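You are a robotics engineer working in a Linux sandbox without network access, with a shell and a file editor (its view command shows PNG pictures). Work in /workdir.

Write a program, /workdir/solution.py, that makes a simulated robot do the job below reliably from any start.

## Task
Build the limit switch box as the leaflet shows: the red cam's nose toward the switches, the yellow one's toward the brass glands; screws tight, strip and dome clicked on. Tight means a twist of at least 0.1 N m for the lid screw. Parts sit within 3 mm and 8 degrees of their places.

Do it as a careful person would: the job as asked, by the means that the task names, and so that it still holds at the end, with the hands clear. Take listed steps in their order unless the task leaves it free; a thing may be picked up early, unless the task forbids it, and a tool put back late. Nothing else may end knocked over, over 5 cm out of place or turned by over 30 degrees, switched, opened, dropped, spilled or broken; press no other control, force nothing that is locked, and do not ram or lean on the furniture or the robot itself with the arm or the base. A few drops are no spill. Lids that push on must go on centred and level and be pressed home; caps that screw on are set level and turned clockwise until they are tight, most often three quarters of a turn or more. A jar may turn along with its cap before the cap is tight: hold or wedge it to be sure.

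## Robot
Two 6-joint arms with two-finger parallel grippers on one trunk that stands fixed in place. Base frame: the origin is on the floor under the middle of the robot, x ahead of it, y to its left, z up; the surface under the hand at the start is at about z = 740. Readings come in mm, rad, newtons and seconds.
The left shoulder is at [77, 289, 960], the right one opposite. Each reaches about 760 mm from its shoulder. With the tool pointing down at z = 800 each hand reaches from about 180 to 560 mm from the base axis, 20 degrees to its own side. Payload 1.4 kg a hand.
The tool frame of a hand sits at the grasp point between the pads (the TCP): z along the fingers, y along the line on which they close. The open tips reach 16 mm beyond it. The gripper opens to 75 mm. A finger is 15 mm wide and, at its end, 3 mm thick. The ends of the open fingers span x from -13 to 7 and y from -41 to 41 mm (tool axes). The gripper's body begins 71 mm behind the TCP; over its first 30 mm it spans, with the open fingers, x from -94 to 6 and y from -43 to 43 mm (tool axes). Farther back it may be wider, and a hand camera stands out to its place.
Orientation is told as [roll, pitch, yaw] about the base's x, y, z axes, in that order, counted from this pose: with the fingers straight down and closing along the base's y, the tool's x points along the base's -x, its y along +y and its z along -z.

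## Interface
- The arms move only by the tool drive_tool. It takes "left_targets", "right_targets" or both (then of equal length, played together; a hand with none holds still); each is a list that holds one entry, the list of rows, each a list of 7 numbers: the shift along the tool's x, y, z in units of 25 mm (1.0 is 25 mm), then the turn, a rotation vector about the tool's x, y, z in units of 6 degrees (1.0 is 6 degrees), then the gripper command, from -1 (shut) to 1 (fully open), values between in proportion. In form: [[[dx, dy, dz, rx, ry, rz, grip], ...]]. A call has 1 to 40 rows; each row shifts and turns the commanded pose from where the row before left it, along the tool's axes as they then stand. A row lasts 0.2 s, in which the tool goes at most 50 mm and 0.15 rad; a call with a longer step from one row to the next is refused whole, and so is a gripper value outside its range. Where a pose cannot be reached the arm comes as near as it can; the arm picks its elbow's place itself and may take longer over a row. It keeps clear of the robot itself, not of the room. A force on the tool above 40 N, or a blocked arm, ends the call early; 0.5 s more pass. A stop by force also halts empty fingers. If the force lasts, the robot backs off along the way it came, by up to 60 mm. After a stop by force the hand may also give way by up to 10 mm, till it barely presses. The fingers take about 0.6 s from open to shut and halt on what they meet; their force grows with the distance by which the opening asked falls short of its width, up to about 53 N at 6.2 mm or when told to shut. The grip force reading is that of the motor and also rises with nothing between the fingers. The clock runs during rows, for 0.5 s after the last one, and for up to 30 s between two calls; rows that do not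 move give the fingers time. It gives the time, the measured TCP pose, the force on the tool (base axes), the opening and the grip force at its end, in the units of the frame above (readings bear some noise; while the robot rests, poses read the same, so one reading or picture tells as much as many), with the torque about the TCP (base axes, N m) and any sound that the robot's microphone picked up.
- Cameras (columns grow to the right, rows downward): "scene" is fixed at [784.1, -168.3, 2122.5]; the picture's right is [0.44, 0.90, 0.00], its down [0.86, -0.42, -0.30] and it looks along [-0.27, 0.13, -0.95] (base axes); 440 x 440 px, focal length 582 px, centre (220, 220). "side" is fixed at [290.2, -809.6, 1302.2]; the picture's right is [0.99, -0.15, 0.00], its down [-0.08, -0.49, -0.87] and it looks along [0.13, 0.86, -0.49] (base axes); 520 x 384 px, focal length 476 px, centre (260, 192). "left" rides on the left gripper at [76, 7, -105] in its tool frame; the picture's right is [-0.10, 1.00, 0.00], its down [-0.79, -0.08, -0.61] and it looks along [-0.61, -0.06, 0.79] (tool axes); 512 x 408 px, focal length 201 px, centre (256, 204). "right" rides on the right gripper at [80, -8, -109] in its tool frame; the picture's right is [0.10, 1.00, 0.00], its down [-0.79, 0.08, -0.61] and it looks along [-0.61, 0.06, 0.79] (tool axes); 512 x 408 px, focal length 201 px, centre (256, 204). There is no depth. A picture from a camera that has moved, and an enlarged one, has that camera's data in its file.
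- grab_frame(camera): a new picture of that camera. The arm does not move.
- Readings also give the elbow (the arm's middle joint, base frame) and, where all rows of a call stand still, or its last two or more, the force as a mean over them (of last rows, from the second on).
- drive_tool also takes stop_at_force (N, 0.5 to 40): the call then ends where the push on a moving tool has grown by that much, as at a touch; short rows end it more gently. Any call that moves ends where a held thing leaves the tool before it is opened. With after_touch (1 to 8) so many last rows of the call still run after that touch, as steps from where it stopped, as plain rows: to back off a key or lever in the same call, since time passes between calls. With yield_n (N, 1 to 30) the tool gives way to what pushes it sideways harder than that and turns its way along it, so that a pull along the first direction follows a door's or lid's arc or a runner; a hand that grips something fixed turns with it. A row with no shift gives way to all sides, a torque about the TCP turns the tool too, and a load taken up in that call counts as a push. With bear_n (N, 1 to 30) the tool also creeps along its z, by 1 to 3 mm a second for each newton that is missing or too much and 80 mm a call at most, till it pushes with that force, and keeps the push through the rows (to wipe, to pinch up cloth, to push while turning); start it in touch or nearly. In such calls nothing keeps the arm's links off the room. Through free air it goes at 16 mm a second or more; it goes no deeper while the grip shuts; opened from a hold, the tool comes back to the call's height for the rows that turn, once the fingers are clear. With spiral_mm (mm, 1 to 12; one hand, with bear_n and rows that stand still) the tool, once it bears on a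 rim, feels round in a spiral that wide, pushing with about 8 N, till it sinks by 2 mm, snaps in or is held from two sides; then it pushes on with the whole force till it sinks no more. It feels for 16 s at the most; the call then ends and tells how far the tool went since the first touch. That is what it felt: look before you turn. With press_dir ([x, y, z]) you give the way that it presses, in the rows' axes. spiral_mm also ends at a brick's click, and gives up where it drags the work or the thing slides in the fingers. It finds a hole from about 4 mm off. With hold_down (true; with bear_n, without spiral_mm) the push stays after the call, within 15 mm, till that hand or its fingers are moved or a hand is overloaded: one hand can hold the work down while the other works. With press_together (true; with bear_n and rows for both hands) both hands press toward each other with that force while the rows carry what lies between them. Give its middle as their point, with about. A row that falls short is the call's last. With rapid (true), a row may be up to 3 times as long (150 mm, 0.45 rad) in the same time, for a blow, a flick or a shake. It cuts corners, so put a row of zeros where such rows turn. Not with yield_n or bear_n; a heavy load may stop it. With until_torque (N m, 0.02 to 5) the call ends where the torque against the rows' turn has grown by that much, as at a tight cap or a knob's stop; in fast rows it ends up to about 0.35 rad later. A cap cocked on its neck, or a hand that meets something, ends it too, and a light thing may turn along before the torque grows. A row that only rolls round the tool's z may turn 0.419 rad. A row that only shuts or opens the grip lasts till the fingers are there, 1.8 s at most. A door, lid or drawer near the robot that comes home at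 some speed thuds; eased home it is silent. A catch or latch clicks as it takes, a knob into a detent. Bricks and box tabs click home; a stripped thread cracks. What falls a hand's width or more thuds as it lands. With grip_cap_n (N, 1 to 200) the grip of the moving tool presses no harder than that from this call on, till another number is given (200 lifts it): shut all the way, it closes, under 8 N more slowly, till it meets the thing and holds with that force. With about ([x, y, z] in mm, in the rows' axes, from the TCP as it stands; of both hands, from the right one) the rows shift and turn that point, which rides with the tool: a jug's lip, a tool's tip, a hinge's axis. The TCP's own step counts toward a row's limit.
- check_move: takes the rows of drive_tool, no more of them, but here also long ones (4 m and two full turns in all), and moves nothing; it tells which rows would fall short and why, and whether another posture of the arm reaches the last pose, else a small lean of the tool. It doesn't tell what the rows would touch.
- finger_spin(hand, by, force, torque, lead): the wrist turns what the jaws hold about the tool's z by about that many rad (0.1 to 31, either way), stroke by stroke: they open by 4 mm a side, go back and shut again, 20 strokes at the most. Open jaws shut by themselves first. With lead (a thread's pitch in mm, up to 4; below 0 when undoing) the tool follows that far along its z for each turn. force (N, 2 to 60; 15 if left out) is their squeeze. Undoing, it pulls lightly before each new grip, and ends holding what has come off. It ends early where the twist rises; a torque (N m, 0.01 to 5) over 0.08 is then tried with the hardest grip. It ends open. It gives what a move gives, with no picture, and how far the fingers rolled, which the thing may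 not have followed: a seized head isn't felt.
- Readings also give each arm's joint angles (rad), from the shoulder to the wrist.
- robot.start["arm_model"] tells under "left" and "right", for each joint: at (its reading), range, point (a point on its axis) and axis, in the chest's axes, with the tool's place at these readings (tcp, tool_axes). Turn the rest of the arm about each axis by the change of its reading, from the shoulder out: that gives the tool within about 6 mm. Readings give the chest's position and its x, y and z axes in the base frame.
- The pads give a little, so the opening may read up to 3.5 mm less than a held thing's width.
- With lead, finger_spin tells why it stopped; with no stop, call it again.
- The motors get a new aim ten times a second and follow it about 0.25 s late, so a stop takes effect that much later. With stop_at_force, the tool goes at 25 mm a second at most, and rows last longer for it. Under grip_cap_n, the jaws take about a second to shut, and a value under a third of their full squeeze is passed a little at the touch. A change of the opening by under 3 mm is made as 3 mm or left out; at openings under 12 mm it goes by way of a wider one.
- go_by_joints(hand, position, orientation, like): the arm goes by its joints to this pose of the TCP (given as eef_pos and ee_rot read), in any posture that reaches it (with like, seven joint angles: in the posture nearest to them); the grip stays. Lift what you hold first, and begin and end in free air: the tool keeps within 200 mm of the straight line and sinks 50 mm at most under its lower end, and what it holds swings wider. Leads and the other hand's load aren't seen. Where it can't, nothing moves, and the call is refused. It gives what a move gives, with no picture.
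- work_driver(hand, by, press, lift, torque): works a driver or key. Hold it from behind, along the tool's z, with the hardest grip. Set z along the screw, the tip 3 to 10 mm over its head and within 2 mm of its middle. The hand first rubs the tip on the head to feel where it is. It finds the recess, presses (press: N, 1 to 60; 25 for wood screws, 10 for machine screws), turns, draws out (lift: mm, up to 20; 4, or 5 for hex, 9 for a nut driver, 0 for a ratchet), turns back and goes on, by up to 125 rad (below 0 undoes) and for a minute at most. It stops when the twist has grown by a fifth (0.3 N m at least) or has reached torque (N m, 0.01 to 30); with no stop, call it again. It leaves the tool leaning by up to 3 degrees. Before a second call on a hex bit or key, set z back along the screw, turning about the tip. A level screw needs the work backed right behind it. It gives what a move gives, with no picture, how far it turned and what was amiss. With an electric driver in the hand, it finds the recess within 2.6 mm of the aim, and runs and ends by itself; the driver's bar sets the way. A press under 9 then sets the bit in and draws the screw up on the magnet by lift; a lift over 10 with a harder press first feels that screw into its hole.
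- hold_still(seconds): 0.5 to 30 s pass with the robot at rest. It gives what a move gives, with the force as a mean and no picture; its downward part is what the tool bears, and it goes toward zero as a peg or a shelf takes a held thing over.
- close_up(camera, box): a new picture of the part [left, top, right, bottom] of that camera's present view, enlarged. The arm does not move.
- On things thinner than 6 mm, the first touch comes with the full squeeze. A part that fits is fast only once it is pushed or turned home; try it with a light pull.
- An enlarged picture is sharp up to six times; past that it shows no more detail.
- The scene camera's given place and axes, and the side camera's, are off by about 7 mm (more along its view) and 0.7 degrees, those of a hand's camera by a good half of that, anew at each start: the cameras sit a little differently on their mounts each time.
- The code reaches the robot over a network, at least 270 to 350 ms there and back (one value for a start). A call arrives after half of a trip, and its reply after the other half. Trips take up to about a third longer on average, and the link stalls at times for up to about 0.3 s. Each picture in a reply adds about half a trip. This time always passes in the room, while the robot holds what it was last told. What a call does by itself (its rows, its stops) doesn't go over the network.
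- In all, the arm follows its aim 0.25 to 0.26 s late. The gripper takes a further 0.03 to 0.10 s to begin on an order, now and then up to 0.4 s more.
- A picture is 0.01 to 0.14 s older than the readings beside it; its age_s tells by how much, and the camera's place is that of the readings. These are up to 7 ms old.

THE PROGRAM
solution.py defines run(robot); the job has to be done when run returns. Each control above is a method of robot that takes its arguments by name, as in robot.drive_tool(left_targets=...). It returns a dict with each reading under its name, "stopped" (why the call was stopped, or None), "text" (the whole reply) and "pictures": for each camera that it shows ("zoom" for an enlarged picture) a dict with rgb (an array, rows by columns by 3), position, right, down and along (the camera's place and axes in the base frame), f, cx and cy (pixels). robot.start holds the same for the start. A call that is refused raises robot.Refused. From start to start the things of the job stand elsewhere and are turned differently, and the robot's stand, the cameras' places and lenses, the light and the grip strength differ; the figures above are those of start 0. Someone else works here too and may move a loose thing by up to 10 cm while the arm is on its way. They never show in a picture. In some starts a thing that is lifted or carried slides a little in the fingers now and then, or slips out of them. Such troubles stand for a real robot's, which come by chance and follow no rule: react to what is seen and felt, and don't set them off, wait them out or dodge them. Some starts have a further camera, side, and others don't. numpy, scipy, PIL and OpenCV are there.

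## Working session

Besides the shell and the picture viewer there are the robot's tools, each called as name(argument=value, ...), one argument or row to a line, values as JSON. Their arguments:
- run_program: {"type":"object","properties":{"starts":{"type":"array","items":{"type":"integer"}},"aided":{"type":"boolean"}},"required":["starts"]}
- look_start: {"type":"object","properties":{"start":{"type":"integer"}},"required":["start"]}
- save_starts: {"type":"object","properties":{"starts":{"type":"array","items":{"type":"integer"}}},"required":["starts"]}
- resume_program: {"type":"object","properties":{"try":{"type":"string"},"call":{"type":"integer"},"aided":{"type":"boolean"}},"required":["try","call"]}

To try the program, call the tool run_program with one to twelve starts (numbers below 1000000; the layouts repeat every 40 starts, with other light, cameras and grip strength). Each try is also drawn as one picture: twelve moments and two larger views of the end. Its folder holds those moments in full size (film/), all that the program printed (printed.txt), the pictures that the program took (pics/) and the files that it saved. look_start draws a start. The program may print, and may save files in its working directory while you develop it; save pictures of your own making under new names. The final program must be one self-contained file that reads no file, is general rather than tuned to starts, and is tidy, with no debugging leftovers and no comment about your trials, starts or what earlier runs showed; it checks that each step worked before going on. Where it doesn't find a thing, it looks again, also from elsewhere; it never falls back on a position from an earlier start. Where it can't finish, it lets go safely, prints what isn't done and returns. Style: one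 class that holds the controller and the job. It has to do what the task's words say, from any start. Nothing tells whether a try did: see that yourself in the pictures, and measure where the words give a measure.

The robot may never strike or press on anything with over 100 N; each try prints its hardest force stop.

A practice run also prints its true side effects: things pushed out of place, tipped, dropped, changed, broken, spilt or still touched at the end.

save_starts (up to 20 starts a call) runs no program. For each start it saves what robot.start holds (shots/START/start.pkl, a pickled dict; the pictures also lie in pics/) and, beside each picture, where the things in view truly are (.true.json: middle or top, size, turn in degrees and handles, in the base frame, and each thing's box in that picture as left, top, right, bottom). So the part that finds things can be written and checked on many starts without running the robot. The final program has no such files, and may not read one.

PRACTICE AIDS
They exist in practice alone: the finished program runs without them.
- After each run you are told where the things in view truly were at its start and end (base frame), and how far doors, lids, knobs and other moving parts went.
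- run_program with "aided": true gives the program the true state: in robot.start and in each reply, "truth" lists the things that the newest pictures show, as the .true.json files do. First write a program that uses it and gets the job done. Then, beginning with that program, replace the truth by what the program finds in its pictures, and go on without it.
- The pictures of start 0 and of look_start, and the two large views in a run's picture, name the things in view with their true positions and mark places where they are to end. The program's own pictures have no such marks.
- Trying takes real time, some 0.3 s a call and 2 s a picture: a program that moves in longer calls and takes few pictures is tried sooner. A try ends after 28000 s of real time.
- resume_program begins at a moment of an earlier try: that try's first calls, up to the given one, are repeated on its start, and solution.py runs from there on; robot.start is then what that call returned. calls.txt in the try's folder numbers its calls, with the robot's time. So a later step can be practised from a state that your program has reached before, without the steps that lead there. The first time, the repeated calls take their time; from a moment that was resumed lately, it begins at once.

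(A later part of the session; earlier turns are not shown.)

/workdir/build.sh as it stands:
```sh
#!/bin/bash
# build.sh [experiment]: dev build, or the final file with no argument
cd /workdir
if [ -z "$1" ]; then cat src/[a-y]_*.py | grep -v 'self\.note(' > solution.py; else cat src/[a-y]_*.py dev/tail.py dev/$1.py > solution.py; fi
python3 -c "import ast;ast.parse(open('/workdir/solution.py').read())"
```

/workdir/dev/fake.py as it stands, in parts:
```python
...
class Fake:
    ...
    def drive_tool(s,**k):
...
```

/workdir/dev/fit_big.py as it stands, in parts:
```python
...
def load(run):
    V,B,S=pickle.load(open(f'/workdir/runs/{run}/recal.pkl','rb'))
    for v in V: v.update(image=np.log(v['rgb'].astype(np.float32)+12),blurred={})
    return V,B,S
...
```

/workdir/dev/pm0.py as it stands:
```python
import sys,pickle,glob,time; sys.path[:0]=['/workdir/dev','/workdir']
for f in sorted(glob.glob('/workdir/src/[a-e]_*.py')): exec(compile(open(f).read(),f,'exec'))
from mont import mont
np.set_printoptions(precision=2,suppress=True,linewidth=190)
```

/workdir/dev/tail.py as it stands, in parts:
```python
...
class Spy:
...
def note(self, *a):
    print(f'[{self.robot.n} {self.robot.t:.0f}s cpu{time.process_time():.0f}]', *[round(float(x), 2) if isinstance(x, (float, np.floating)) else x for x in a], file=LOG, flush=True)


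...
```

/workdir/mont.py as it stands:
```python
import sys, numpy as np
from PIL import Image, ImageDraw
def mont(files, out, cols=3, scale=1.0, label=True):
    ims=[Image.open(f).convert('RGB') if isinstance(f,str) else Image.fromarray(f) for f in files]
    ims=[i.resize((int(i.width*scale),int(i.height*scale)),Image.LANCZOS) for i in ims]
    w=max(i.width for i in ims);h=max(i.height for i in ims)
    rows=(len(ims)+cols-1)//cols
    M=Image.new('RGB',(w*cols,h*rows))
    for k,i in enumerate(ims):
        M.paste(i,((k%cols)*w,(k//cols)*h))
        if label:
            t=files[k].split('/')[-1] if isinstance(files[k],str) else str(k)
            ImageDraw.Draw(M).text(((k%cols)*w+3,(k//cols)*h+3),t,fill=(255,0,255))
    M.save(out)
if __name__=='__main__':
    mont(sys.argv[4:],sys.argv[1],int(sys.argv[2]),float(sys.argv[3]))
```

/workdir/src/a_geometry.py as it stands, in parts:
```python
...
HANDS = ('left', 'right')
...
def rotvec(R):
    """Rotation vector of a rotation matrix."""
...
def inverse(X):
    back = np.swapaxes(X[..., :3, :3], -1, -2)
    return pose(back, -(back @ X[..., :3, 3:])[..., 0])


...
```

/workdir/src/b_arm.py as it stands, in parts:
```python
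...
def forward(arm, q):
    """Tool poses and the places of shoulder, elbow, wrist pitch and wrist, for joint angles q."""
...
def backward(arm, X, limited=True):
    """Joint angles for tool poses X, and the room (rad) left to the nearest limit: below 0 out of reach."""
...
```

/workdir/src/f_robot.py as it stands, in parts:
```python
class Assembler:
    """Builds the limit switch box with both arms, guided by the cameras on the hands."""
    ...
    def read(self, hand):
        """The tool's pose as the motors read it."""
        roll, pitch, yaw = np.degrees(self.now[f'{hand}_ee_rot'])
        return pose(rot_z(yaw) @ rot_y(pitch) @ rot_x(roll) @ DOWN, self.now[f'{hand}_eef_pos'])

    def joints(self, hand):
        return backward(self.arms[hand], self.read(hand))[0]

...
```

View /tmp/v.png

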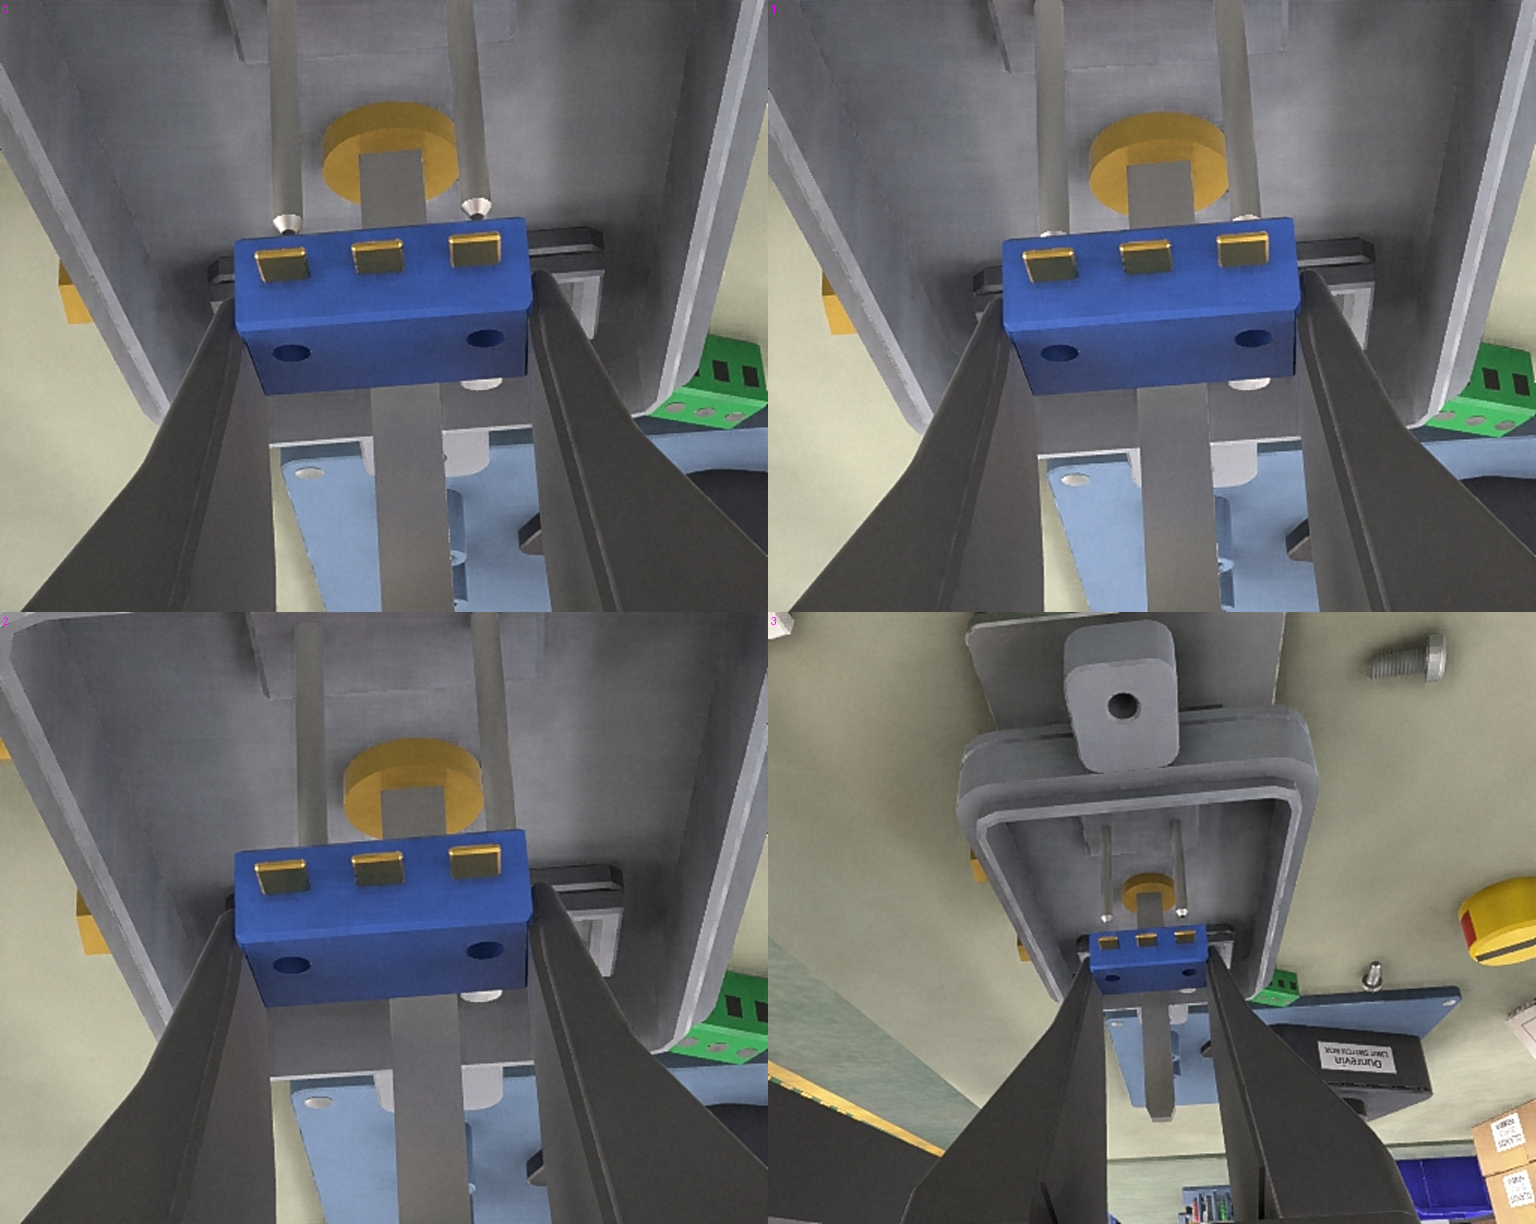

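```bash
cd /workdir; cat > dev/exp4.py <<'E'


def run(robot):
    robot = Spy(robot); a = Assembler(robot); D = []
    cmd = {h: a.read(h) for h in HANDS}

    def go(qs, tag, **k):
        T = {}
        for h in HANDS:
            path = np.concatenate([[cmd[h]], forward(a.arms[h], qs * [1 if h == 'left' else -1, 1, 1, 1, 1, 1])[0]])
            T[h + '_targets'] = [[np.round([*(s[:3, 3] / 25), *(np.degrees(rotvec(s)) / 6), 1], 6).tolist() for s in inverse(path[:-1]) @ path[1:]]]
            cmd[h] = path[-1]
        a.now = robot.drive_tool(**T, **k); rec(tag)

    def rec(tag):
        for h in HANDS:
            D.append(dict(tag=tag, h=h, t=a.now['time'], qc=backward(a.arms[h], cmd[h])[0], q=a.joints(h), raw=a.now[h + '_joint angles'],
                          f=a.now[h + '_ft_force'], m=a.now[h + '_wrist_torque'], X=a.read(h), C=cmd[h]))
    try:
        q0 = np.array([0.1, 0.3, 1.35, 1.2, 0.1, 0.1])
        ql = a.joints('left'); qr = a.joints('right') * [-1, 1, 1, 1, 1, 1]
        T = {}
        for h in HANDS:
            qs = np.linspace(a.joints(h), q0 * [1 if h == 'left' else -1, 1, 1, 1, 1, 1], 16)[1:]
            path = np.concatenate([[cmd[h]], forward(a.arms[h], qs)[0]])
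            T[h + '_targets'] = [[np.round([*(s[:3, 3] / 25), *(np.degrees(rotvec(s)) / 6), 1], 6).tolist() for s in inverse(path[:-1]) @ path[1:]]]
            cmd[h] = path[-1]
        a.now = robot.drive_tool(**T); rec('arrive')
        for k in range(3):
            a.now = robot.hold_still(seconds=1.5); rec('still')
        S = np.array([0.002, 0.002, 0.002, 0.003, 0.004, 0.004])
        for s in [8, *range(7, -9, -1), *range(-7, 9)]:
            go((q0 + s * S)[None], 'tri')
        for k in range(3):
            a.now = robot.hold_still(seconds=1.5); rec('still2')
        for k in range(6):
            go(np.array([q0 + S * a.dice.uniform(-15, 15, 6)] * 2), 'away')
            go(np.array([q0] * 1), 'back')
        for k in range(6):
            go(np.array([q0 + S * a.dice.uniform(-15, 15, 6)] * 2), 'away')
            go(np.array([q0 + S * 6 * (-0.8) ** i for i in range(12)] + [q0]), 'degauss')
    except Exception:
        a.note(traceback.format_exc()); print('FAILED')
    pickle.dump((D, a.arms), open('fr.pkl', 'wb'))
E
./build.sh exp4
```

```text
(no output)
```

run_program(
  starts=[17,0,6,15,33,10],
  aided=true,
)

```text
start 17: the program ran to its end; ended at 96 s after 64 calls; force stops 0; side effects: none; picture: runs/014_start17/film.png
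truly, at the start (base frame, mm): switch box base middle [361.0, -59.0, 796.0], turned -90.0 degrees; micro switch middle [361.0, 192.0, 756.0], turned -90.0 degrees; micro switch middle [382.0, 122.0, 753.0], turned -77.0 degrees; switch spacer middle [268.0, 19.0, 743.0], turned -84.0 degrees; red cam middle [240.0, 257.0, 748.0], turned 65.0 degrees; yellow cam middle [490.0, 276.0, 750.0], turned 104.0 degrees; switch box lid middle [466.0, -313.0, 777.0], turned -22.0 degrees; beacon drum middle [524.0, -143.0, 752.0], turned -148.0 degrees; terminal strip middle [412.0, -192.0, 748.0], turned -120.0 degrees; lid screw middle [438.0, -12.0, 744.0], turned 139.0 degrees; lid screw middle [479.0, -201.0, 744.0], turned 94.0 degrees; clear dome middle [246.0, -365.0, 755.0], turned 134.0 degrees; electric cross screwdriver middle [535.0, 163.0, 899.0], turned -91.0 degrees; way bar (green end pushed in: it drives in; red: o middle [531.0, 163.0, 848.0], slid to 5.0 (shut -5.0, open 5.0); electric cross screwdriver shaft middle [536.0, 163.0, 795.0], turned to 0.0 degrees (shut 0.0, open 360.0); leaflet middle [727.0, -102.0, 873.0], turned -102.0 degrees
truly, at the end (base frame, mm): switch box base middle [361.0, -59.0, 796.0], turned -90.0 degrees; micro switch middle [361.0, 192.0, 756.0], turned -90.0 degrees; micro switch middle [382.0, 122.0, 753.0], turned -77.0 degrees; switch spacer middle [268.0, 19.0, 743.0], turned -84.0 degrees; red cam middle [240.0, 257.0, 748.0], turned 65.0 degrees; yellow cam middle [490.0, 276.0, 750.0], turned 104.0 degrees; switch box lid middle [466.0, -313.0, 777.0], turned -22.0 degrees; beacon drum middle [524.0, -143.0, 752.0], turned -148.0 degrees; terminal strip middle [412.0, -192.0, 748.0], turned -120.0 degrees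; lid screw middle [438.0, -12.0, 744.0], turned 139.0 degrees; lid screw middle [479.0, -201.0, 744.0], turned 94.0 degrees; clear dome middle [246.0, -365.0, 755.0], turned 134.0 degrees; electric cross screwdriver middle [535.0, 163.0, 899.0], turned -91.0 degrees; way bar (green end pushed in: it drives in; red: o middle [531.0, 163.0, 848.0], slid to 5.0 (shut -5.0, open 5.0); electric cross screwdriver shaft middle [536.0, 163.0, 795.0], turned to 0.0 degrees (shut 0.0, open 360.0); leaflet middle [727.0, -102.0, 873.0], turned -102.0 degrees
truly, parts that move: way bar (green end pushed in: it drives in; red: o slides from -5 (shut) to 5 (open) mm: 5 at the start, 5 to 5 on the way, 5 at the end; electric cross screwdriver shaft turns from 0 (shut) to 360 (open) degrees: 0 at the start, 0 to 0 on the way, 0 at the end

start 0: the program ran to its end; ended at 93 s after 64 calls; force stops 0; side effects: none; picture: runs/014_start0/film.png
truly, at the start (base frame, mm): switch box base middle [465.0, 75.0, 796.0], turned -60.0 degrees; micro switch middle [381.0, 270.0, 756.0], turned -91.0 degrees; micro switch middle [452.0, 239.0, 753.0], turned -91.0 degrees; switch spacer middle [305.0, 108.0, 743.0], turned -127.0 degrees; red cam middle [470.0, 456.0, 748.0], turned -20.0 degrees; yellow cam middle [269.0, 285.0, 748.0], turned 118.0 degrees; switch box lid middle [611.0, -318.0, 774.0], turned -12.0 degrees; beacon drum middle [311.0, -150.0, 752.0], turned 87.0 degrees; terminal strip middle [274.0, 26.0, 748.0], turned 62.0 degrees; lid screw middle [660.0, -191.0, 744.0], turned 12.0 degrees; lid screw middle [426.0, -67.0, 744.0], turned 70.0 degrees; clear dome middle [442.0, -130.0, 760.0], turned 103.0 degrees; electric cross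 screwdriver middle [556.0, 261.0, 899.0], turned -87.0 degrees; way bar (green end pushed in: it drives in; red: o middle [551.0, 261.0, 848.0], slid to 5.0 (shut -5.0, open 5.0); leaflet middle [746.0, 78.0, 873.0], turned -82.0 degrees
truly, at the end (base frame, mm): switch box base middle [465.0, 75.0, 796.0], turned -60.0 degrees; micro switch middle [381.0, 270.0, 756.0], turned -91.0 degrees; micro switch middle [452.0, 239.0, 753.0], turned -91.0 degrees; switch spacer middle [305.0, 108.0, 743.0], turned -127.0 degrees; red cam middle [470.0, 456.0, 748.0], turned -20.0 degrees; yellow cam middle [269.0, 285.0, 748.0], turned 118.0 degrees; switch box lid middle [611.0, -318.0, 774.0], turned -12.0 degrees; beacon drum middle [311.0, -150.0, 752.0], turned 87.0 degrees; terminal strip middle [274.0, 26.0, 748.0], turned 62.0 degrees; lid screw middle [660.0, -191.0, 744.0], turned 12.0 degrees; lid screw middle [426.0, -67.0, 744.0], turned 70.0 degrees; clear dome middle [442.0, -130.0, 760.0], turned 103.0 degrees; electric cross screwdriver middle [556.0, 261.0, 899.0], turned -87.0 degrees; way bar (green end pushed in: it drives in; red: o middle [551.0, 261.0, 848.0], slid to 5.0 (shut -5.0, open 5.0); electric cross screwdriver shaft middle [557.0, 261.0, 795.0], turned to 0.0 degrees (shut 0.0, open 360.0)
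truly, parts that move: way bar (green end pushed in: it drives in; red: o slides from -5 (shut) to 5 (open) mm: 5 at the start, 5 to 5 on the way, 5 at the end; electric cross screwdriver shaft turns from 0 (shut) to 360 (open) degrees: 0 at the start, 0 to 0 on the way, 0 at the end

start 6: the program ran to its end; ended at 99 s after 64 calls; force stops 0; side effects: none; picture: runs/014_start6/film.png
truly, at the start (base frame, mm): switch box base middle [409.0, -113.0, 796.0], turned 91.0 degrees; micro switch middle [374.0, 236.0, 753.0], turned -55.0 degrees; micro switch middle [414.0, 174.0, 753.0], turned -71.0 degrees; switch spacer middle [548.0, 69.0, 743.0], turned -30.0 degrees; red cam middle [384.0, 89.0, 753.0], turned 65.0 degrees; yellow cam middle [236.0, 154.0, 748.0], turned 120.0 degrees; switch box lid middle [561.0, -371.0, 775.0], turned -42.0 degrees; beacon drum middle [255.0, -397.0, 752.0], turned -3.0 degrees; terminal strip middle [531.0, -2.0, 748.0], turned -135.0 degrees; lid screw middle [267.0, 13.0, 744.0], turned 122.0 degrees; lid screw middle [262.0, -325.0, 744.0], turned -96.0 degrees; clear dome middle [517.0, -229.0, 763.0], turned 129.0 degrees; electric cross screwdriver middle [515.0, 205.0, 899.0], turned -87.0 degrees; way bar (green end pushed in: it drives in; red: o middle [511.0, 205.0, 848.0], slid to 5.0 (shut -5.0, open 5.0); electric cross screwdriver shaft middle [516.0, 205.0, 795.0], turned to 0.0 degrees (shut 0.0, open 360.0)
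truly, at the end (base frame, mm): switch box base middle [409.0, -113.0, 796.0], turned 91.0 degrees; micro switch middle [374.0, 236.0, 753.0], turned -55.0 degrees; micro switch middle [414.0, 174.0, 753.0], turned -71.0 degrees; switch spacer middle [548.0, 69.0, 743.0], turned -30.0 degrees; red cam middle [384.0, 89.0, 753.0], turned 65.0 degrees; yellow cam middle [236.0, 154.0, 748.0], turned 120.0 degrees; switch box lid middle [561.0, -371.0, 775.0], turned -42.0 degrees; beacon drum middle [255.0, -397.0, 752.0], turned -3.0 degrees; terminal strip middle [531.0, -2.0, 748.0], turned -135.0 degrees; lid screw middle [267.0, 13.0, 744.0], turned 122.0 degrees; lid screw middle [262.0, -325.0, 744.0], turned -96.0 degrees; clear dome middle [517.0, -229.0, 763.0], turned 129.0 degrees; electric cross screwdriver middle [515.0, 205.0, 899.0], turned -87.0 degrees; way bar (green end pushed in: it drives in; red: o middle [511.0, 205.0, 848.0], slid to 5.0 (shut -5.0, open 5.0); push-in fitting middle [716.0, 493.0, 758.0], turned -62.0 degrees; parts bin middle [735.0, 469.0, 782.0], turned -87.0 degrees
truly, parts that move: way bar (green end pushed in: it drives in; red: o slides from -5 (shut) to 5 (open) mm: 5 at the start, 5 to 5 on the way, 5 at the end; electric cross screwdriver shaft turns from 0 (shut) to 360 (open) degrees: 0 at the start, 0 to 0 on the way, 0 at the end

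start 15: the program ran to its end; ended at 95 s after 64 calls; force stops 0; side effects: none; picture: runs/014_start15/film.png
truly, at the start (base frame, mm): switch box base middle [369.0, 227.0, 796.0], turned 174.0 degrees; micro switch middle [438.0, 353.0, 753.0], turned -100.0 degrees; micro switch middle [398.0, 405.0, 753.0], turned -71.0 degrees; switch spacer middle [567.0, 78.0, 743.0], turned 128.0 degrees; red cam middle [440.0, 572.0, 748.0], turned 141.0 degrees; yellow cam middle [402.0, 130.0, 748.0], turned -46.0 degrees; switch box lid middle [324.0, -43.0, 769.0], turned -103.0 degrees; beacon drum middle [498.0, 100.0, 752.0], turned 167.0 degrees; terminal strip middle [506.0, 473.0, 747.0], turned 9.0 degrees; lid screw middle [542.0, 171.0, 744.0], turned 130.0 degrees; lid screw middle [394.0, -179.0, 749.0], turned -163.0 degrees; clear dome middle [410.0, -304.0, 755.0], turned 167.0 degrees; electric cross screwdriver middle [560.0, 390.0, 899.0], turned -86.0 degrees; way bar (green end pushed in: it drives in; red: o middle [555.0, 389.0, 848.0], slid to 5.0 (shut -5.0, open 5.0); electric cross screwdriver shaft middle [561.0, 390.0, 795.0], turned to 0.0 degrees (shut 0.0, open 360.0)
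truly, at the end (base frame, mm): switch box base middle [369.0, 227.0, 796.0], turned 174.0 degrees; micro switch middle [438.0, 353.0, 753.0], turned -100.0 degrees; micro switch middle [398.0, 405.0, 753.0], turned -71.0 degrees; switch spacer middle [567.0, 78.0, 743.0], turned 128.0 degrees; red cam middle [440.0, 572.0, 748.0], turned 141.0 degrees; yellow cam middle [402.0, 130.0, 748.0], turned -46.0 degrees; switch box lid middle [324.0, -43.0, 769.0], turned -103.0 degrees; beacon drum middle [498.0, 100.0, 752.0], turned 167.0 degrees; terminal strip middle [506.0, 473.0, 747.0], turned 9.0 degrees; lid screw middle [542.0, 171.0, 744.0], turned 130.0 degrees; lid screw middle [394.0, -179.0, 749.0], turned -163.0 degrees; clear dome middle [410.0, -304.0, 755.0], turned 167.0 degrees; electric cross screwdriver middle [560.0, 390.0, 899.0], turned -86.0 degrees; way bar (green end pushed in: it drives in; red: o middle [555.0, 389.0, 848.0], slid to 5.0 (shut -5.0, open 5.0); electric cross screwdriver shaft middle [561.0, 390.0, 795.0], turned to 0.0 degrees (shut 0.0, open 360.0)
truly, parts that move: way bar (green end pushed in: it drives in; red: o slides from -5 (shut) to 5 (open) mm: 5 at the start, 5 to 5 on the way, 5 at the end; electric cross screwdriver shaft turns from 0 (shut) to 360 (open) degrees: 0 at the start, 0 to 0 on the way, 0 at the end

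start 33: the program ran to its end; ended at 95 s after 64 calls; force stops 0; side effects: none; picture: runs/014_start33/film.png
truly, at the start (base frame, mm): switch box base middle [565.0, -85.0, 796.0], turned -29.0 degrees; micro switch middle [440.0, 218.0, 753.0], turned -97.0 degrees; micro switch middle [395.0, 178.0, 759.0], turned -86.0 degrees; switch spacer middle [302.0, 286.0, 743.0], turned 167.0 degrees; red cam middle [393.0, 114.0, 756.0], turned -86.0 degrees; yellow cam middle [322.0, 369.0, 748.0], turned 127.0 degrees; switch box lid middle [605.0, -306.0, 777.0], turned -73.0 degrees; beacon drum middle [375.0, -141.0, 752.0], turned -126.0 degrees; terminal strip middle [299.0, 44.0, 748.0], turned -63.0 degrees; lid screw middle [446.0, -77.0, 744.0], turned -89.0 degrees; lid screw middle [513.0, -412.0, 744.0], turned 147.0 degrees; clear dome middle [474.0, -253.0, 763.0], turned 135.0 degrees; electric cross screwdriver middle [580.0, 232.0, 899.0], turned -83.0 degrees; way bar (green end pushed in: it drives in; red: o middle [575.0, 232.0, 848.0], slid to 5.0 (shut -5.0, open 5.0); electric cross screwdriver shaft middle [581.0, 232.0, 795.0], turned to 0.0 degrees (shut 0.0, open 360.0)
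truly, at the end (base frame, mm): switch box base middle [565.0, -85.0, 796.0], turned -29.0 degrees; micro switch middle [440.0, 218.0, 753.0], turned -97.0 degrees; micro switch middle [395.0, 178.0, 759.0], turned -86.0 degrees; switch spacer middle [302.0, 286.0, 743.0], turned 167.0 degrees; red cam middle [393.0, 114.0, 756.0], turned -86.0 degrees; yellow cam middle [322.0, 369.0, 748.0], turned 127.0 degrees; switch box lid middle [605.0, -306.0, 777.0], turned -73.0 degrees; beacon drum middle [375.0, -141.0, 752.0], turned -126.0 degrees; terminal strip middle [299.0, 44.0, 748.0], turned -63.0 degrees; lid screw middle [446.0, -77.0, 744.0], turned -89.0 degrees; lid screw middle [513.0, -412.0, 744.0], turned 147.0 degrees; clear dome middle [474.0, -253.0, 763.0], turned 135.0 degrees; electric cross screwdriver middle [580.0, 232.0, 899.0], turned -83.0 degrees; way bar (green end pushed in: it drives in; red: o middle [575.0, 232.0, 848.0], slid to 5.0 (shut -5.0, open 5.0); electric cross screwdriver shaft middle [581.0, 232.0, 795.0], turned to 0.0 degrees (shut 0.0, open 360.0)
truly, parts that move: way bar (green end pushed in: it drives in; red: o slides from -5 (shut) to 5 (open) mm: 5 at the start, 5 to 5 on the way, 5 at the end; electric cross screwdriver shaft turns from 0 (shut) to 360 (open) degrees: 0 at the start, 0 to 0 on the way, 0 at the end

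start 10: the program ran to its end; ended at 92 s after 64 calls; force stops 0; side effects: none; picture: runs/014_start10/film.png
truly, at the start (base frame, mm): switch box base middle [538.0, -155.0, 796.0], turned -86.0 degrees; micro switch middle [494.0, 92.0, 753.0], turned -121.0 degrees; micro switch middle [433.0, 99.0, 759.0], turned -94.0 degrees; switch spacer middle [415.0, -219.0, 743.0], turned -168.0 degrees; red cam middle [454.0, -23.0, 748.0], turned -128.0 degrees; yellow cam middle [600.0, -26.0, 748.0], turned -127.0 degrees; switch box lid middle [553.0, -376.0, 777.0], turned -94.0 degrees; beacon drum middle [340.0, -166.0, 752.0], turned 174.0 degrees; terminal strip middle [331.0, 144.0, 748.0], turned 83.0 degrees; lid screw middle [345.0, -223.0, 744.0], turned -137.0 degrees; lid screw middle [406.0, -15.0, 744.0], turned 102.0 degrees; clear dome middle [436.0, -534.0, 755.0], turned 115.0 degrees; electric cross screwdriver middle [634.0, 120.0, 899.0], turned -94.0 degrees; way bar (green end pushed in: it drives in; red: o middle [629.0, 120.0, 848.0], slid to 5.0 (shut -5.0, open 5.0)
truly, at the end (base frame, mm): switch box base middle [538.0, -155.0, 796.0], turned -86.0 degrees; micro switch middle [494.0, 92.0, 753.0], turned -121.0 degrees; micro switch middle [433.0, 99.0, 759.0], turned -94.0 degrees; switch spacer middle [415.0, -219.0, 743.0], turned -168.0 degrees; red cam middle [454.0, -23.0, 748.0], turned -128.0 degrees; yellow cam middle [600.0, -26.0, 748.0], turned -127.0 degrees; switch box lid middle [553.0, -376.0, 777.0], turned -94.0 degrees; beacon drum middle [340.0, -166.0, 752.0], turned 174.0 degrees; terminal strip middle [331.0, 144.0, 748.0], turned 83.0 degrees; lid screw middle [345.0,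 -223.0, 744.0], turned -137.0 degrees; lid screw middle [406.0, -15.0, 744.0], turned 102.0 degrees; clear dome middle [436.0, -534.0, 755.0], turned 115.0 degrees; electric cross screwdriver middle [634.0, 120.0, 899.0], turned -94.0 degrees; way bar (green end pushed in: it drives in; red: o middle [629.0, 120.0, 848.0], slid to 5.0 (shut -5.0, open 5.0)
truly, parts that move: way bar (green end pushed in: it drives in; red: o slides from -5 (shut) to 5 (open) mm: 5 at the start, 5 to 5 on the way, 5 at the end
```

```bash
cd /workdir/dev; export OMP_NUM_THREADS=1; python3 -c "import matplotlib" ; cat > t_fr.py <<'E'
from pm0 import *
import pickle
np.set_printoptions(precision=1, suppress=True, linewidth=200)
D,arms=pickle.load(open('/workdir/runs/014_start17/fr.pkl','rb'))
d=[x for x in D if x['h']=='left']; q0=np.array([0.1, 0.3, 1.35, 1.2, 0.1, 0.1])
for x in d: print(f"{x['tag']:8s}",1000*(x['qc']-q0)[[0,3]],1000*(x['q']-q0),'err',1000*(x['qc']-x['q']),x['f'],x['m'])
E
python3 t_fr.py
```

```text
arrive   [-0.  0.] [  2.1   7.4 -12.   13.1  -7.    1.9] err [ -2.1  -7.4  12.  -13.1   7.   -1.9] [-1.3, 0.3, -0.4] [0.0, -0.02, 0.05]
still    [-0.  0.] [ 1.9  5.2 -8.7  6.1 -5.9 -0.1] err [-1.9 -5.2  8.7 -6.1  5.9  0.1] [0.4, 0.7, -0.1] [-0.06, 0.0, 0.0]
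still    [-0.  0.] [ 1.9  5.2 -8.7  6.1 -5.9 -0.1] err [-1.9 -5.2  8.7 -6.1  5.9  0.1] [1.0, -0.6, 0.3] [0.03, 0.03, 0.0]
still    [-0.  0.] [ 1.9  5.2 -8.7  6.1 -5.9 -0.1] err [-1.9 -5.2  8.7 -6.1  5.9  0.1] [0.6, 0.9, 0.7] [-0.03, 0.03, 0.0]
tri      [16. 24.] [14.3  8.7  9.  24.4 28.  30.1] err [ 1.7  7.3  7.  -0.4  4.   1.9] [-1.1, 0.3, -1.0] [0.04, 0.03, -0.03]
tri      [14. 21.] [14.2 11.8  7.4 26.4 25.8 27.4] err [-0.2  2.2  6.6 -5.4  2.2  0.6] [-1.1, 0.1, -0.8] [-0.03, 0.01, 0.02]
tri      [12. 18.] [10.9 12.3  5.2 26.2 26.4 28.6] err [ 1.1 -0.3  6.8 -8.2 -2.4 -4.6] [-1.0, 0.4, -0.4] [-0.02, 0.0, 0.01]
tri      [10. 15.] [11.   9.3 11.2 14.6 19.2 20.3] err [-1.   0.7 -1.2  0.4  0.8 -0.3] [0.4, 0.4, 0.0] [0.03, -0.02, -0.02]
tri      [ 8. 12.] [10.7  8.4 11.8  9.1 16.2 17.6] err [-2.7 -0.4 -3.8  2.9 -0.2 -1.6] [0.0, -0.5, 0.0] [0.0, -0.03, 0.02]
tri      [6. 9.] [ 9.2  7.9  9.3  9.3 11.5 14. ] err [-3.2 -1.9 -3.3 -0.3  0.5 -2. ] [0.5, -0.5, 0.4] [0.0, 0.0, -0.01]
tri      [4. 6.] [ 7.8  8.8  6.6  8.5  8.1 11.4] err [-3.8 -4.8 -2.6 -2.5 -0.1 -3.4] [-0.4, -0.4, -1.7] [0.0, -0.01, 0.01]
tri      [2. 3.] [4.1 3.4 7.2 0.2 5.1 3. ] err [-2.1 -1.4 -5.2  2.8 -1.1  1. ] [-0.8, 1.5, 0.3] [-0.04, -0.01, 0.02]
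tri      [-0.  0.] [0.7 1.2 5.1 1.3 2.6 3.3] err [-0.7 -1.2 -5.1 -1.3 -2.6 -3.3] [0.2, -0.5, 0.0] [0.0, -0.01, 0.01]
tri      [-2. -3.] [ 0.3  2.   0.5  2.3 -2.2 -0.3] err [-2.3 -4.  -2.5 -5.3 -1.8 -3.7] [-0.5, 0.1, 1.0] [0.05, -0.03, -0.02]
tri      [-4. -6.] [ -1.9  -4.8   5.6 -13.1  -7.9  -8.3] err [-2.1  0.8 -9.6  7.1 -0.1  0.3] [0.5, 0.1, 0.4] [-0.02, 0.04, -0.02]
tri      [-6. -9.] [ -4.1  -5.8   1.1 -13.1 -12.  -10.3] err [-1.9 -0.2 -7.1  4.1  0.  -1.7] [-1.1, 0.2, 0.0] [0.03, 0.02, -0.02]
tri      [ -8. -12.] [ -5.4  -6.1  -2.7 -12.4 -15.3 -12. ] err [-2.6 -1.9 -5.3  0.4 -0.7 -4. ] [-0.6, 1.0, -0.6] [0.04, -0.01, 0.0]
tri      [-10. -15.] [ -8.6  -7.6 -10.5 -14.5 -17.2 -15. ] err [-1.4 -2.4  0.5 -0.5 -2.8 -5. ] [2.5, 0.6, 1.1] [0.02, 0.03, 0.04]
tri      [-12. -18.] [-10.   -5.5 -12.9 -17.7 -22.5 -16.6] err [-2.  -6.5  0.9 -0.3 -1.5 -7.4] [0.6, -0.1, -0.3] [-0.01, 0.04, 0.0]
tri      [-14. -21.] [-10.8  -9.9  -9.  -22.3 -30.4 -26.4] err [-3.2 -4.1 -5.   1.3  2.4 -1.6] [-0.2, -0.5, -0.3] [-0.01, -0.01, 0.01]
tri      [-16. -24.] [-14.3 -16.1 -14.  -28.4 -31.7 -28.2] err [-1.7  0.1 -2.   4.4 -0.3 -3.8] [0.4, -0.1, -0.1] [0.01, -0.01, 0.02]
tri      [-14. -21.] [-13.4 -13.8 -14.5 -19.9 -27.7 -28.9] err [-0.6 -0.2  0.5 -1.1 -0.3  0.9] [-0.9, -0.4, -0.7] [-0.01, 0.02, -0.02]
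tri      [-12. -18.] [ -9.  -13.5  -3.9 -23.6 -28.7 -24.3] err [-3.   1.5 -8.1  5.6  4.7  0.3] [-3.7, 0.4, -2.3] [0.03, -0.01, 0.03]
tri      [-10. -15.] [-12.3 -14.7  -1.7 -21.5 -17.9 -18.3] err [ 2.3  4.7 -8.3  6.5 -2.1 -1.7] [-0.4, 0.3, 0.3] [-0.03, 0.0, -0.02]
tri      [ -8. -12.] [ -8.8 -13.6  -0.4 -14.8 -19.8 -15.6] err [ 0.8  5.6 -7.6  2.8  3.8 -0.4] [-0.7, -0.9, 0.5] [-0.01, -0.07, 0.0]
tri      [-6. -9.] [ -8.1  -6.2 -10.9  -4.1 -14.7 -13.2] err [ 2.1  0.2  4.9 -4.9  2.7  1.2] [2.9, 0.5, 1.7] [-0.03, 0.06, 0.01]
tri      [-4. -6.] [ -7.1  -8.3   5.8 -11.5  -5.7  -8.2] err [ 3.1  4.3 -9.8  5.5 -2.3  0.2] [2.7, 1.2, 0.8] [-0.03, 0.01, -0.04]
tri      [-2. -3.] [ -3.1  -8.1   7.2 -11.1  -7.3  -6.2] err [ 1.1  6.1 -9.2  8.1  3.3  2.2] [2.6, -1.2, 1.6] [-0.01, 0.02, 0.0]
tri      [-0.  0.] [-1.2  1.6 -7.8  7.7 -2.9 -3.7] err [ 1.2 -1.6  7.8 -7.7  2.9  3.7] [-0.5, -0.4, 0.7] [-0.01, 0.01, -0.04]
tri      [2. 3.] [-4.3  0.2  3.7  0.   6.2  4.1] err [ 6.3  1.8 -1.7  3.  -2.2 -0.1] [-1.2, 0.1, -0.4] [-0.04, -0.02, -0.06]
tri      [4. 6.] [1.9 1.5 4.8 4.6 4.  6.1] err [ 2.1  2.5 -0.8  1.4  4.   1.9] [1.0, 0.5, 1.3] [-0.02, 0.01, 0.0]
tri      [6. 9.] [ 5.9  6.1  5.1 12.  10.4 12.3] err [ 0.1 -0.1  0.9 -3.   1.6 -0.3] [-2.8, -0.6, -2.2] [-0.01, -0.04, -0.04]
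tri      [ 8. 12.] [ 6.2  2.9 16.9  3.8 12.1 14.9] err [ 1.8  5.1 -8.9  8.2  3.9  1.1] [3.7, 0.2, 0.9] [-0.05, 0.03, -0.01]
tri      [10. 15.] [ 9.2 11.3  8.1 15.6 18.5 21.2] err [ 0.8 -1.3  1.9 -0.6  1.5 -1.2] [-3.9, -1.2, -1.8] [0.0, 0.0, -0.02]
tri      [12. 18.] [11.3 16.9  6.5 21.4 22.8 23.4] err [ 0.7 -4.9  5.5 -3.4  1.2  0.6] [-2.4, -0.7, -1.2] [0.01, -0.05, -0.04]
tri      [14. 21.] [12.8 14.1 16.4 16.6 23.4 26.8] err [ 1.2 -0.1 -2.4  4.4  4.6  1.2] [-2.6, -0.4, -1.9] [-0.03, -0.06, -0.01]
tri      [16. 24.] [13.9 12.6 22.9 16.7 29.3 28.9] err [ 2.1  3.4 -6.9  7.3  2.7  3.1] [0.6, -0.5, 0.4] [-0.04, 0.02, -0.02]
still2   [16. 24.] [13.9 12.6 22.9 16.7 29.3 28.9] err [ 2.1  3.4 -6.9  7.3  2.7  3.1] [0.9, 0.2, 0.1] [-0.03, 0.0, -0.04]
still2   [16. 24.] [13.9 12.6 22.9 16.7 29.3 28.9] err [ 2.1  3.4 -6.9  7.3  2.7  3.1] [0.6, 0.1, -0.1] [0.01, -0.01, -0.01]
still2   [16. 24.] [13.9 12.6 22.9 16.7 29.3 28.9] err [ 2.1  3.4 -6.9  7.3  2.7  3.1] [0.6, -0.4, -0.1] [0.0, 0.02, -0.02]
away     [  8.2 -43.5] [ 10.4 -13.  -23.5 -42.7  31.7  48.1] err [-2.2 -0.8 -4.  -0.8  5.9  1.4] [1.0, -0.1, -1.3] [0.0, 0.04, 0.0]
back     [-0.  0.] [ 3.4 -5.5  2.5 -6.1  1.2 -3.7] err [-3.4  5.5 -2.5  6.1 -1.2  3.7] [-3.6, -1.1, -2.1] [-0.03, -0.01, 0.02]
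away     [ 6.4 39.2] [  7.1  14.2   2.1  40.   34.6 -56. ] err [-0.7 -0.4  0.5 -0.8  3.3 -3.7] [-0.6, -0.1, -1.0] [-0.02, 0.01, 0.04]
back     [-0.  0.] [ 5.2  6.9  3.1  1.6 -2.3 -4.9] err [-5.2 -6.9 -3.1 -1.6  2.3  4.9] [-2.0, -0.3, -1.8] [0.04, 0.02, -0.03]
away     [ 21.4 -29.2] [ 18.9 -25.2  14.6 -26.9  43.6   2.9] err [ 2.5 -2.7 -0.9 -2.3 -0.   2.1] [-0.1, -0.1, -0.8] [-0.03, -0.01, -0.03]
back     [-0.  0.] [ 5.2 -4.   0.3  5.1  3.2 -0.3] err [-5.2  4.  -0.3 -5.1 -3.2  0.3] [-1.5, -0.8, -1.3] [0.05, -0.03, 0.0]
away     [-12.  -33.8] [ -7.8  -2.5 -25.2 -33.5  17.8  17.4] err [-4.2 -2.2 -3.1 -0.3  2.7  0.3] [1.2, 0.4, 0.4] [0.01, 0.02, -0.02]
back     [-0.  0.] [-3.  -3.1  3.  -6.1  3.1  6.3] err [ 3.   3.1 -3.   6.1 -3.1 -6.3] [2.9, 0.1, 2.1] [0.0, 0.03, -0.04]
away     [ 6.9 43.3] [ 4.3 -5.8 31.6 40.  18.3 16.2] err [ 2.6 -1.1 -1.8  3.3  3.9  1.9] [1.4, -0.3, 1.6] [-0.01, 0.01, -0.01]
back     [-0.  0.] [ 2.9 -1.9  7.5  1.4 -2.   1.1] err [-2.9  1.9 -7.5 -1.4  2.  -1.1] [-3.4, 0.2, -1.2] [0.01, 0.01, 0.05]
away     [11.3 19.9] [  5.8  -2.7 -16.   16.2   5.9 -15.4] err [ 5.5 -4.  -5.9  3.8 -2.9 -7.4] [0.1, -0.2, 0.0] [0.04, -0.01, 0.03]
back     [-0.  0.] [-0.3 -2.1  6.1 -5.8  0.6  0.1] err [ 0.3  2.1 -6.1  5.8 -0.6 -0.1] [-0.8, -0.9, 0.5] [-0.01, 0.01, -0.02]
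away     [ -0.8 -12.8] [ -0.5  18.8  29.6 -12.9   8.5 -18.9] err [-0.3  4.5 -3.6  0.1  0.1 -2.5] [-1.2, -0.6, -0.3] [-0.02, 0.02, -0.02]
degauss  [-0.  0.] [ 1.  -2.1  9.5 -6.9 -4.3 -2.1] err [-1.   2.1 -9.5  6.9  4.3  2.1] [-0.1, 0.3, -0.9] [0.01, 0.04, -0.01]
away     [ 5.7 35.1] [  3.5  -4.2  -7.6  37.7 -27.6  10.5] err [ 2.1 -5.5  1.1 -2.6 -5.2  4.2] [0.0, 0.2, -0.7] [0.0, 0.0, 0.02]
degauss  [-0.  0.] [ 0.5  0.3  1.3 -1.9 -3.8 -0.6] err [-0.5 -0.3 -1.3  1.9  3.8  0.6] [0.7, -0.1, 0.8] [0.03, 0.0, -0.01]
away     [-25.  -23.5] [-23.3  18.9   8.9 -17.7  40.1 -51.3] err [-1.6  1.1  8.3 -5.7  5.  -1.7] [-0.2, 0.8, 0.6] [0.02, 0.02, 0.0]
degauss  [-0.  0.] [-0.8  1.4  3.2 -1.3  0.8  2.6] err [ 0.8 -1.4 -3.2  1.3 -0.8 -2.6] [1.6, -0.5, 1.4] [-0.03, 0.01, -0.04]
away     [-9.8 26.7] [ -8.  -15.3  -2.7  22.8 -30.9 -49.1] err [-1.8 -5.6 -0.2  3.9 -1.4 -4.7] [0.5, 0.0, -0.1] [0.0, 0.03, 0.0]
degauss  [-0.  0.] [-1.3  2.6  0.6 -1.   1.9 -0.8] err [ 1.3 -2.6 -0.6  1.  -1.9  0.8] [-1.2, -0.6, -1.2] [0.0, 0.03, -0.01]
away     [-5.7  7.2] [ -4.4 -11.7 -28.7  10.6 -24.3  20.9] err [-1.4 -6.4  4.1 -3.4  0.2 -0.2] [0.0, 0.4, 0.0] [0.0, -0.02, -0.03]
degauss  [-0.  0.] [ 0.8  1.5 -1.6  2.  -0.4 -1.8] err [-0.8 -1.5  1.6 -2.   0.4  1.8] [1.0, -0.2, 1.0] [-0.01, 0.01, 0.0]
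away     [-18.  -35.5] [-16.9  22.   -5.1 -30.5  15.6  50.9] err [-1.1  4.6 -3.  -5.  -0.1  0.3] [-1.1, -0.3, 0.0] [0.0, 0.01, -0.01]
degauss  [-0.  0.] [ 0.7  3.7 -4.4  5.6 -0.6 -1.7] err [-0.7 -3.7  4.4 -5.6  0.6  1.7] [0.1, -0.2, 1.2] [0.02, -0.04, 0.0]Traceback (most recent call last):
  File "<string>", line 1, in <module>
    import matplotlib
ModuleNotFoundError: No module named 'matplotlib'
```

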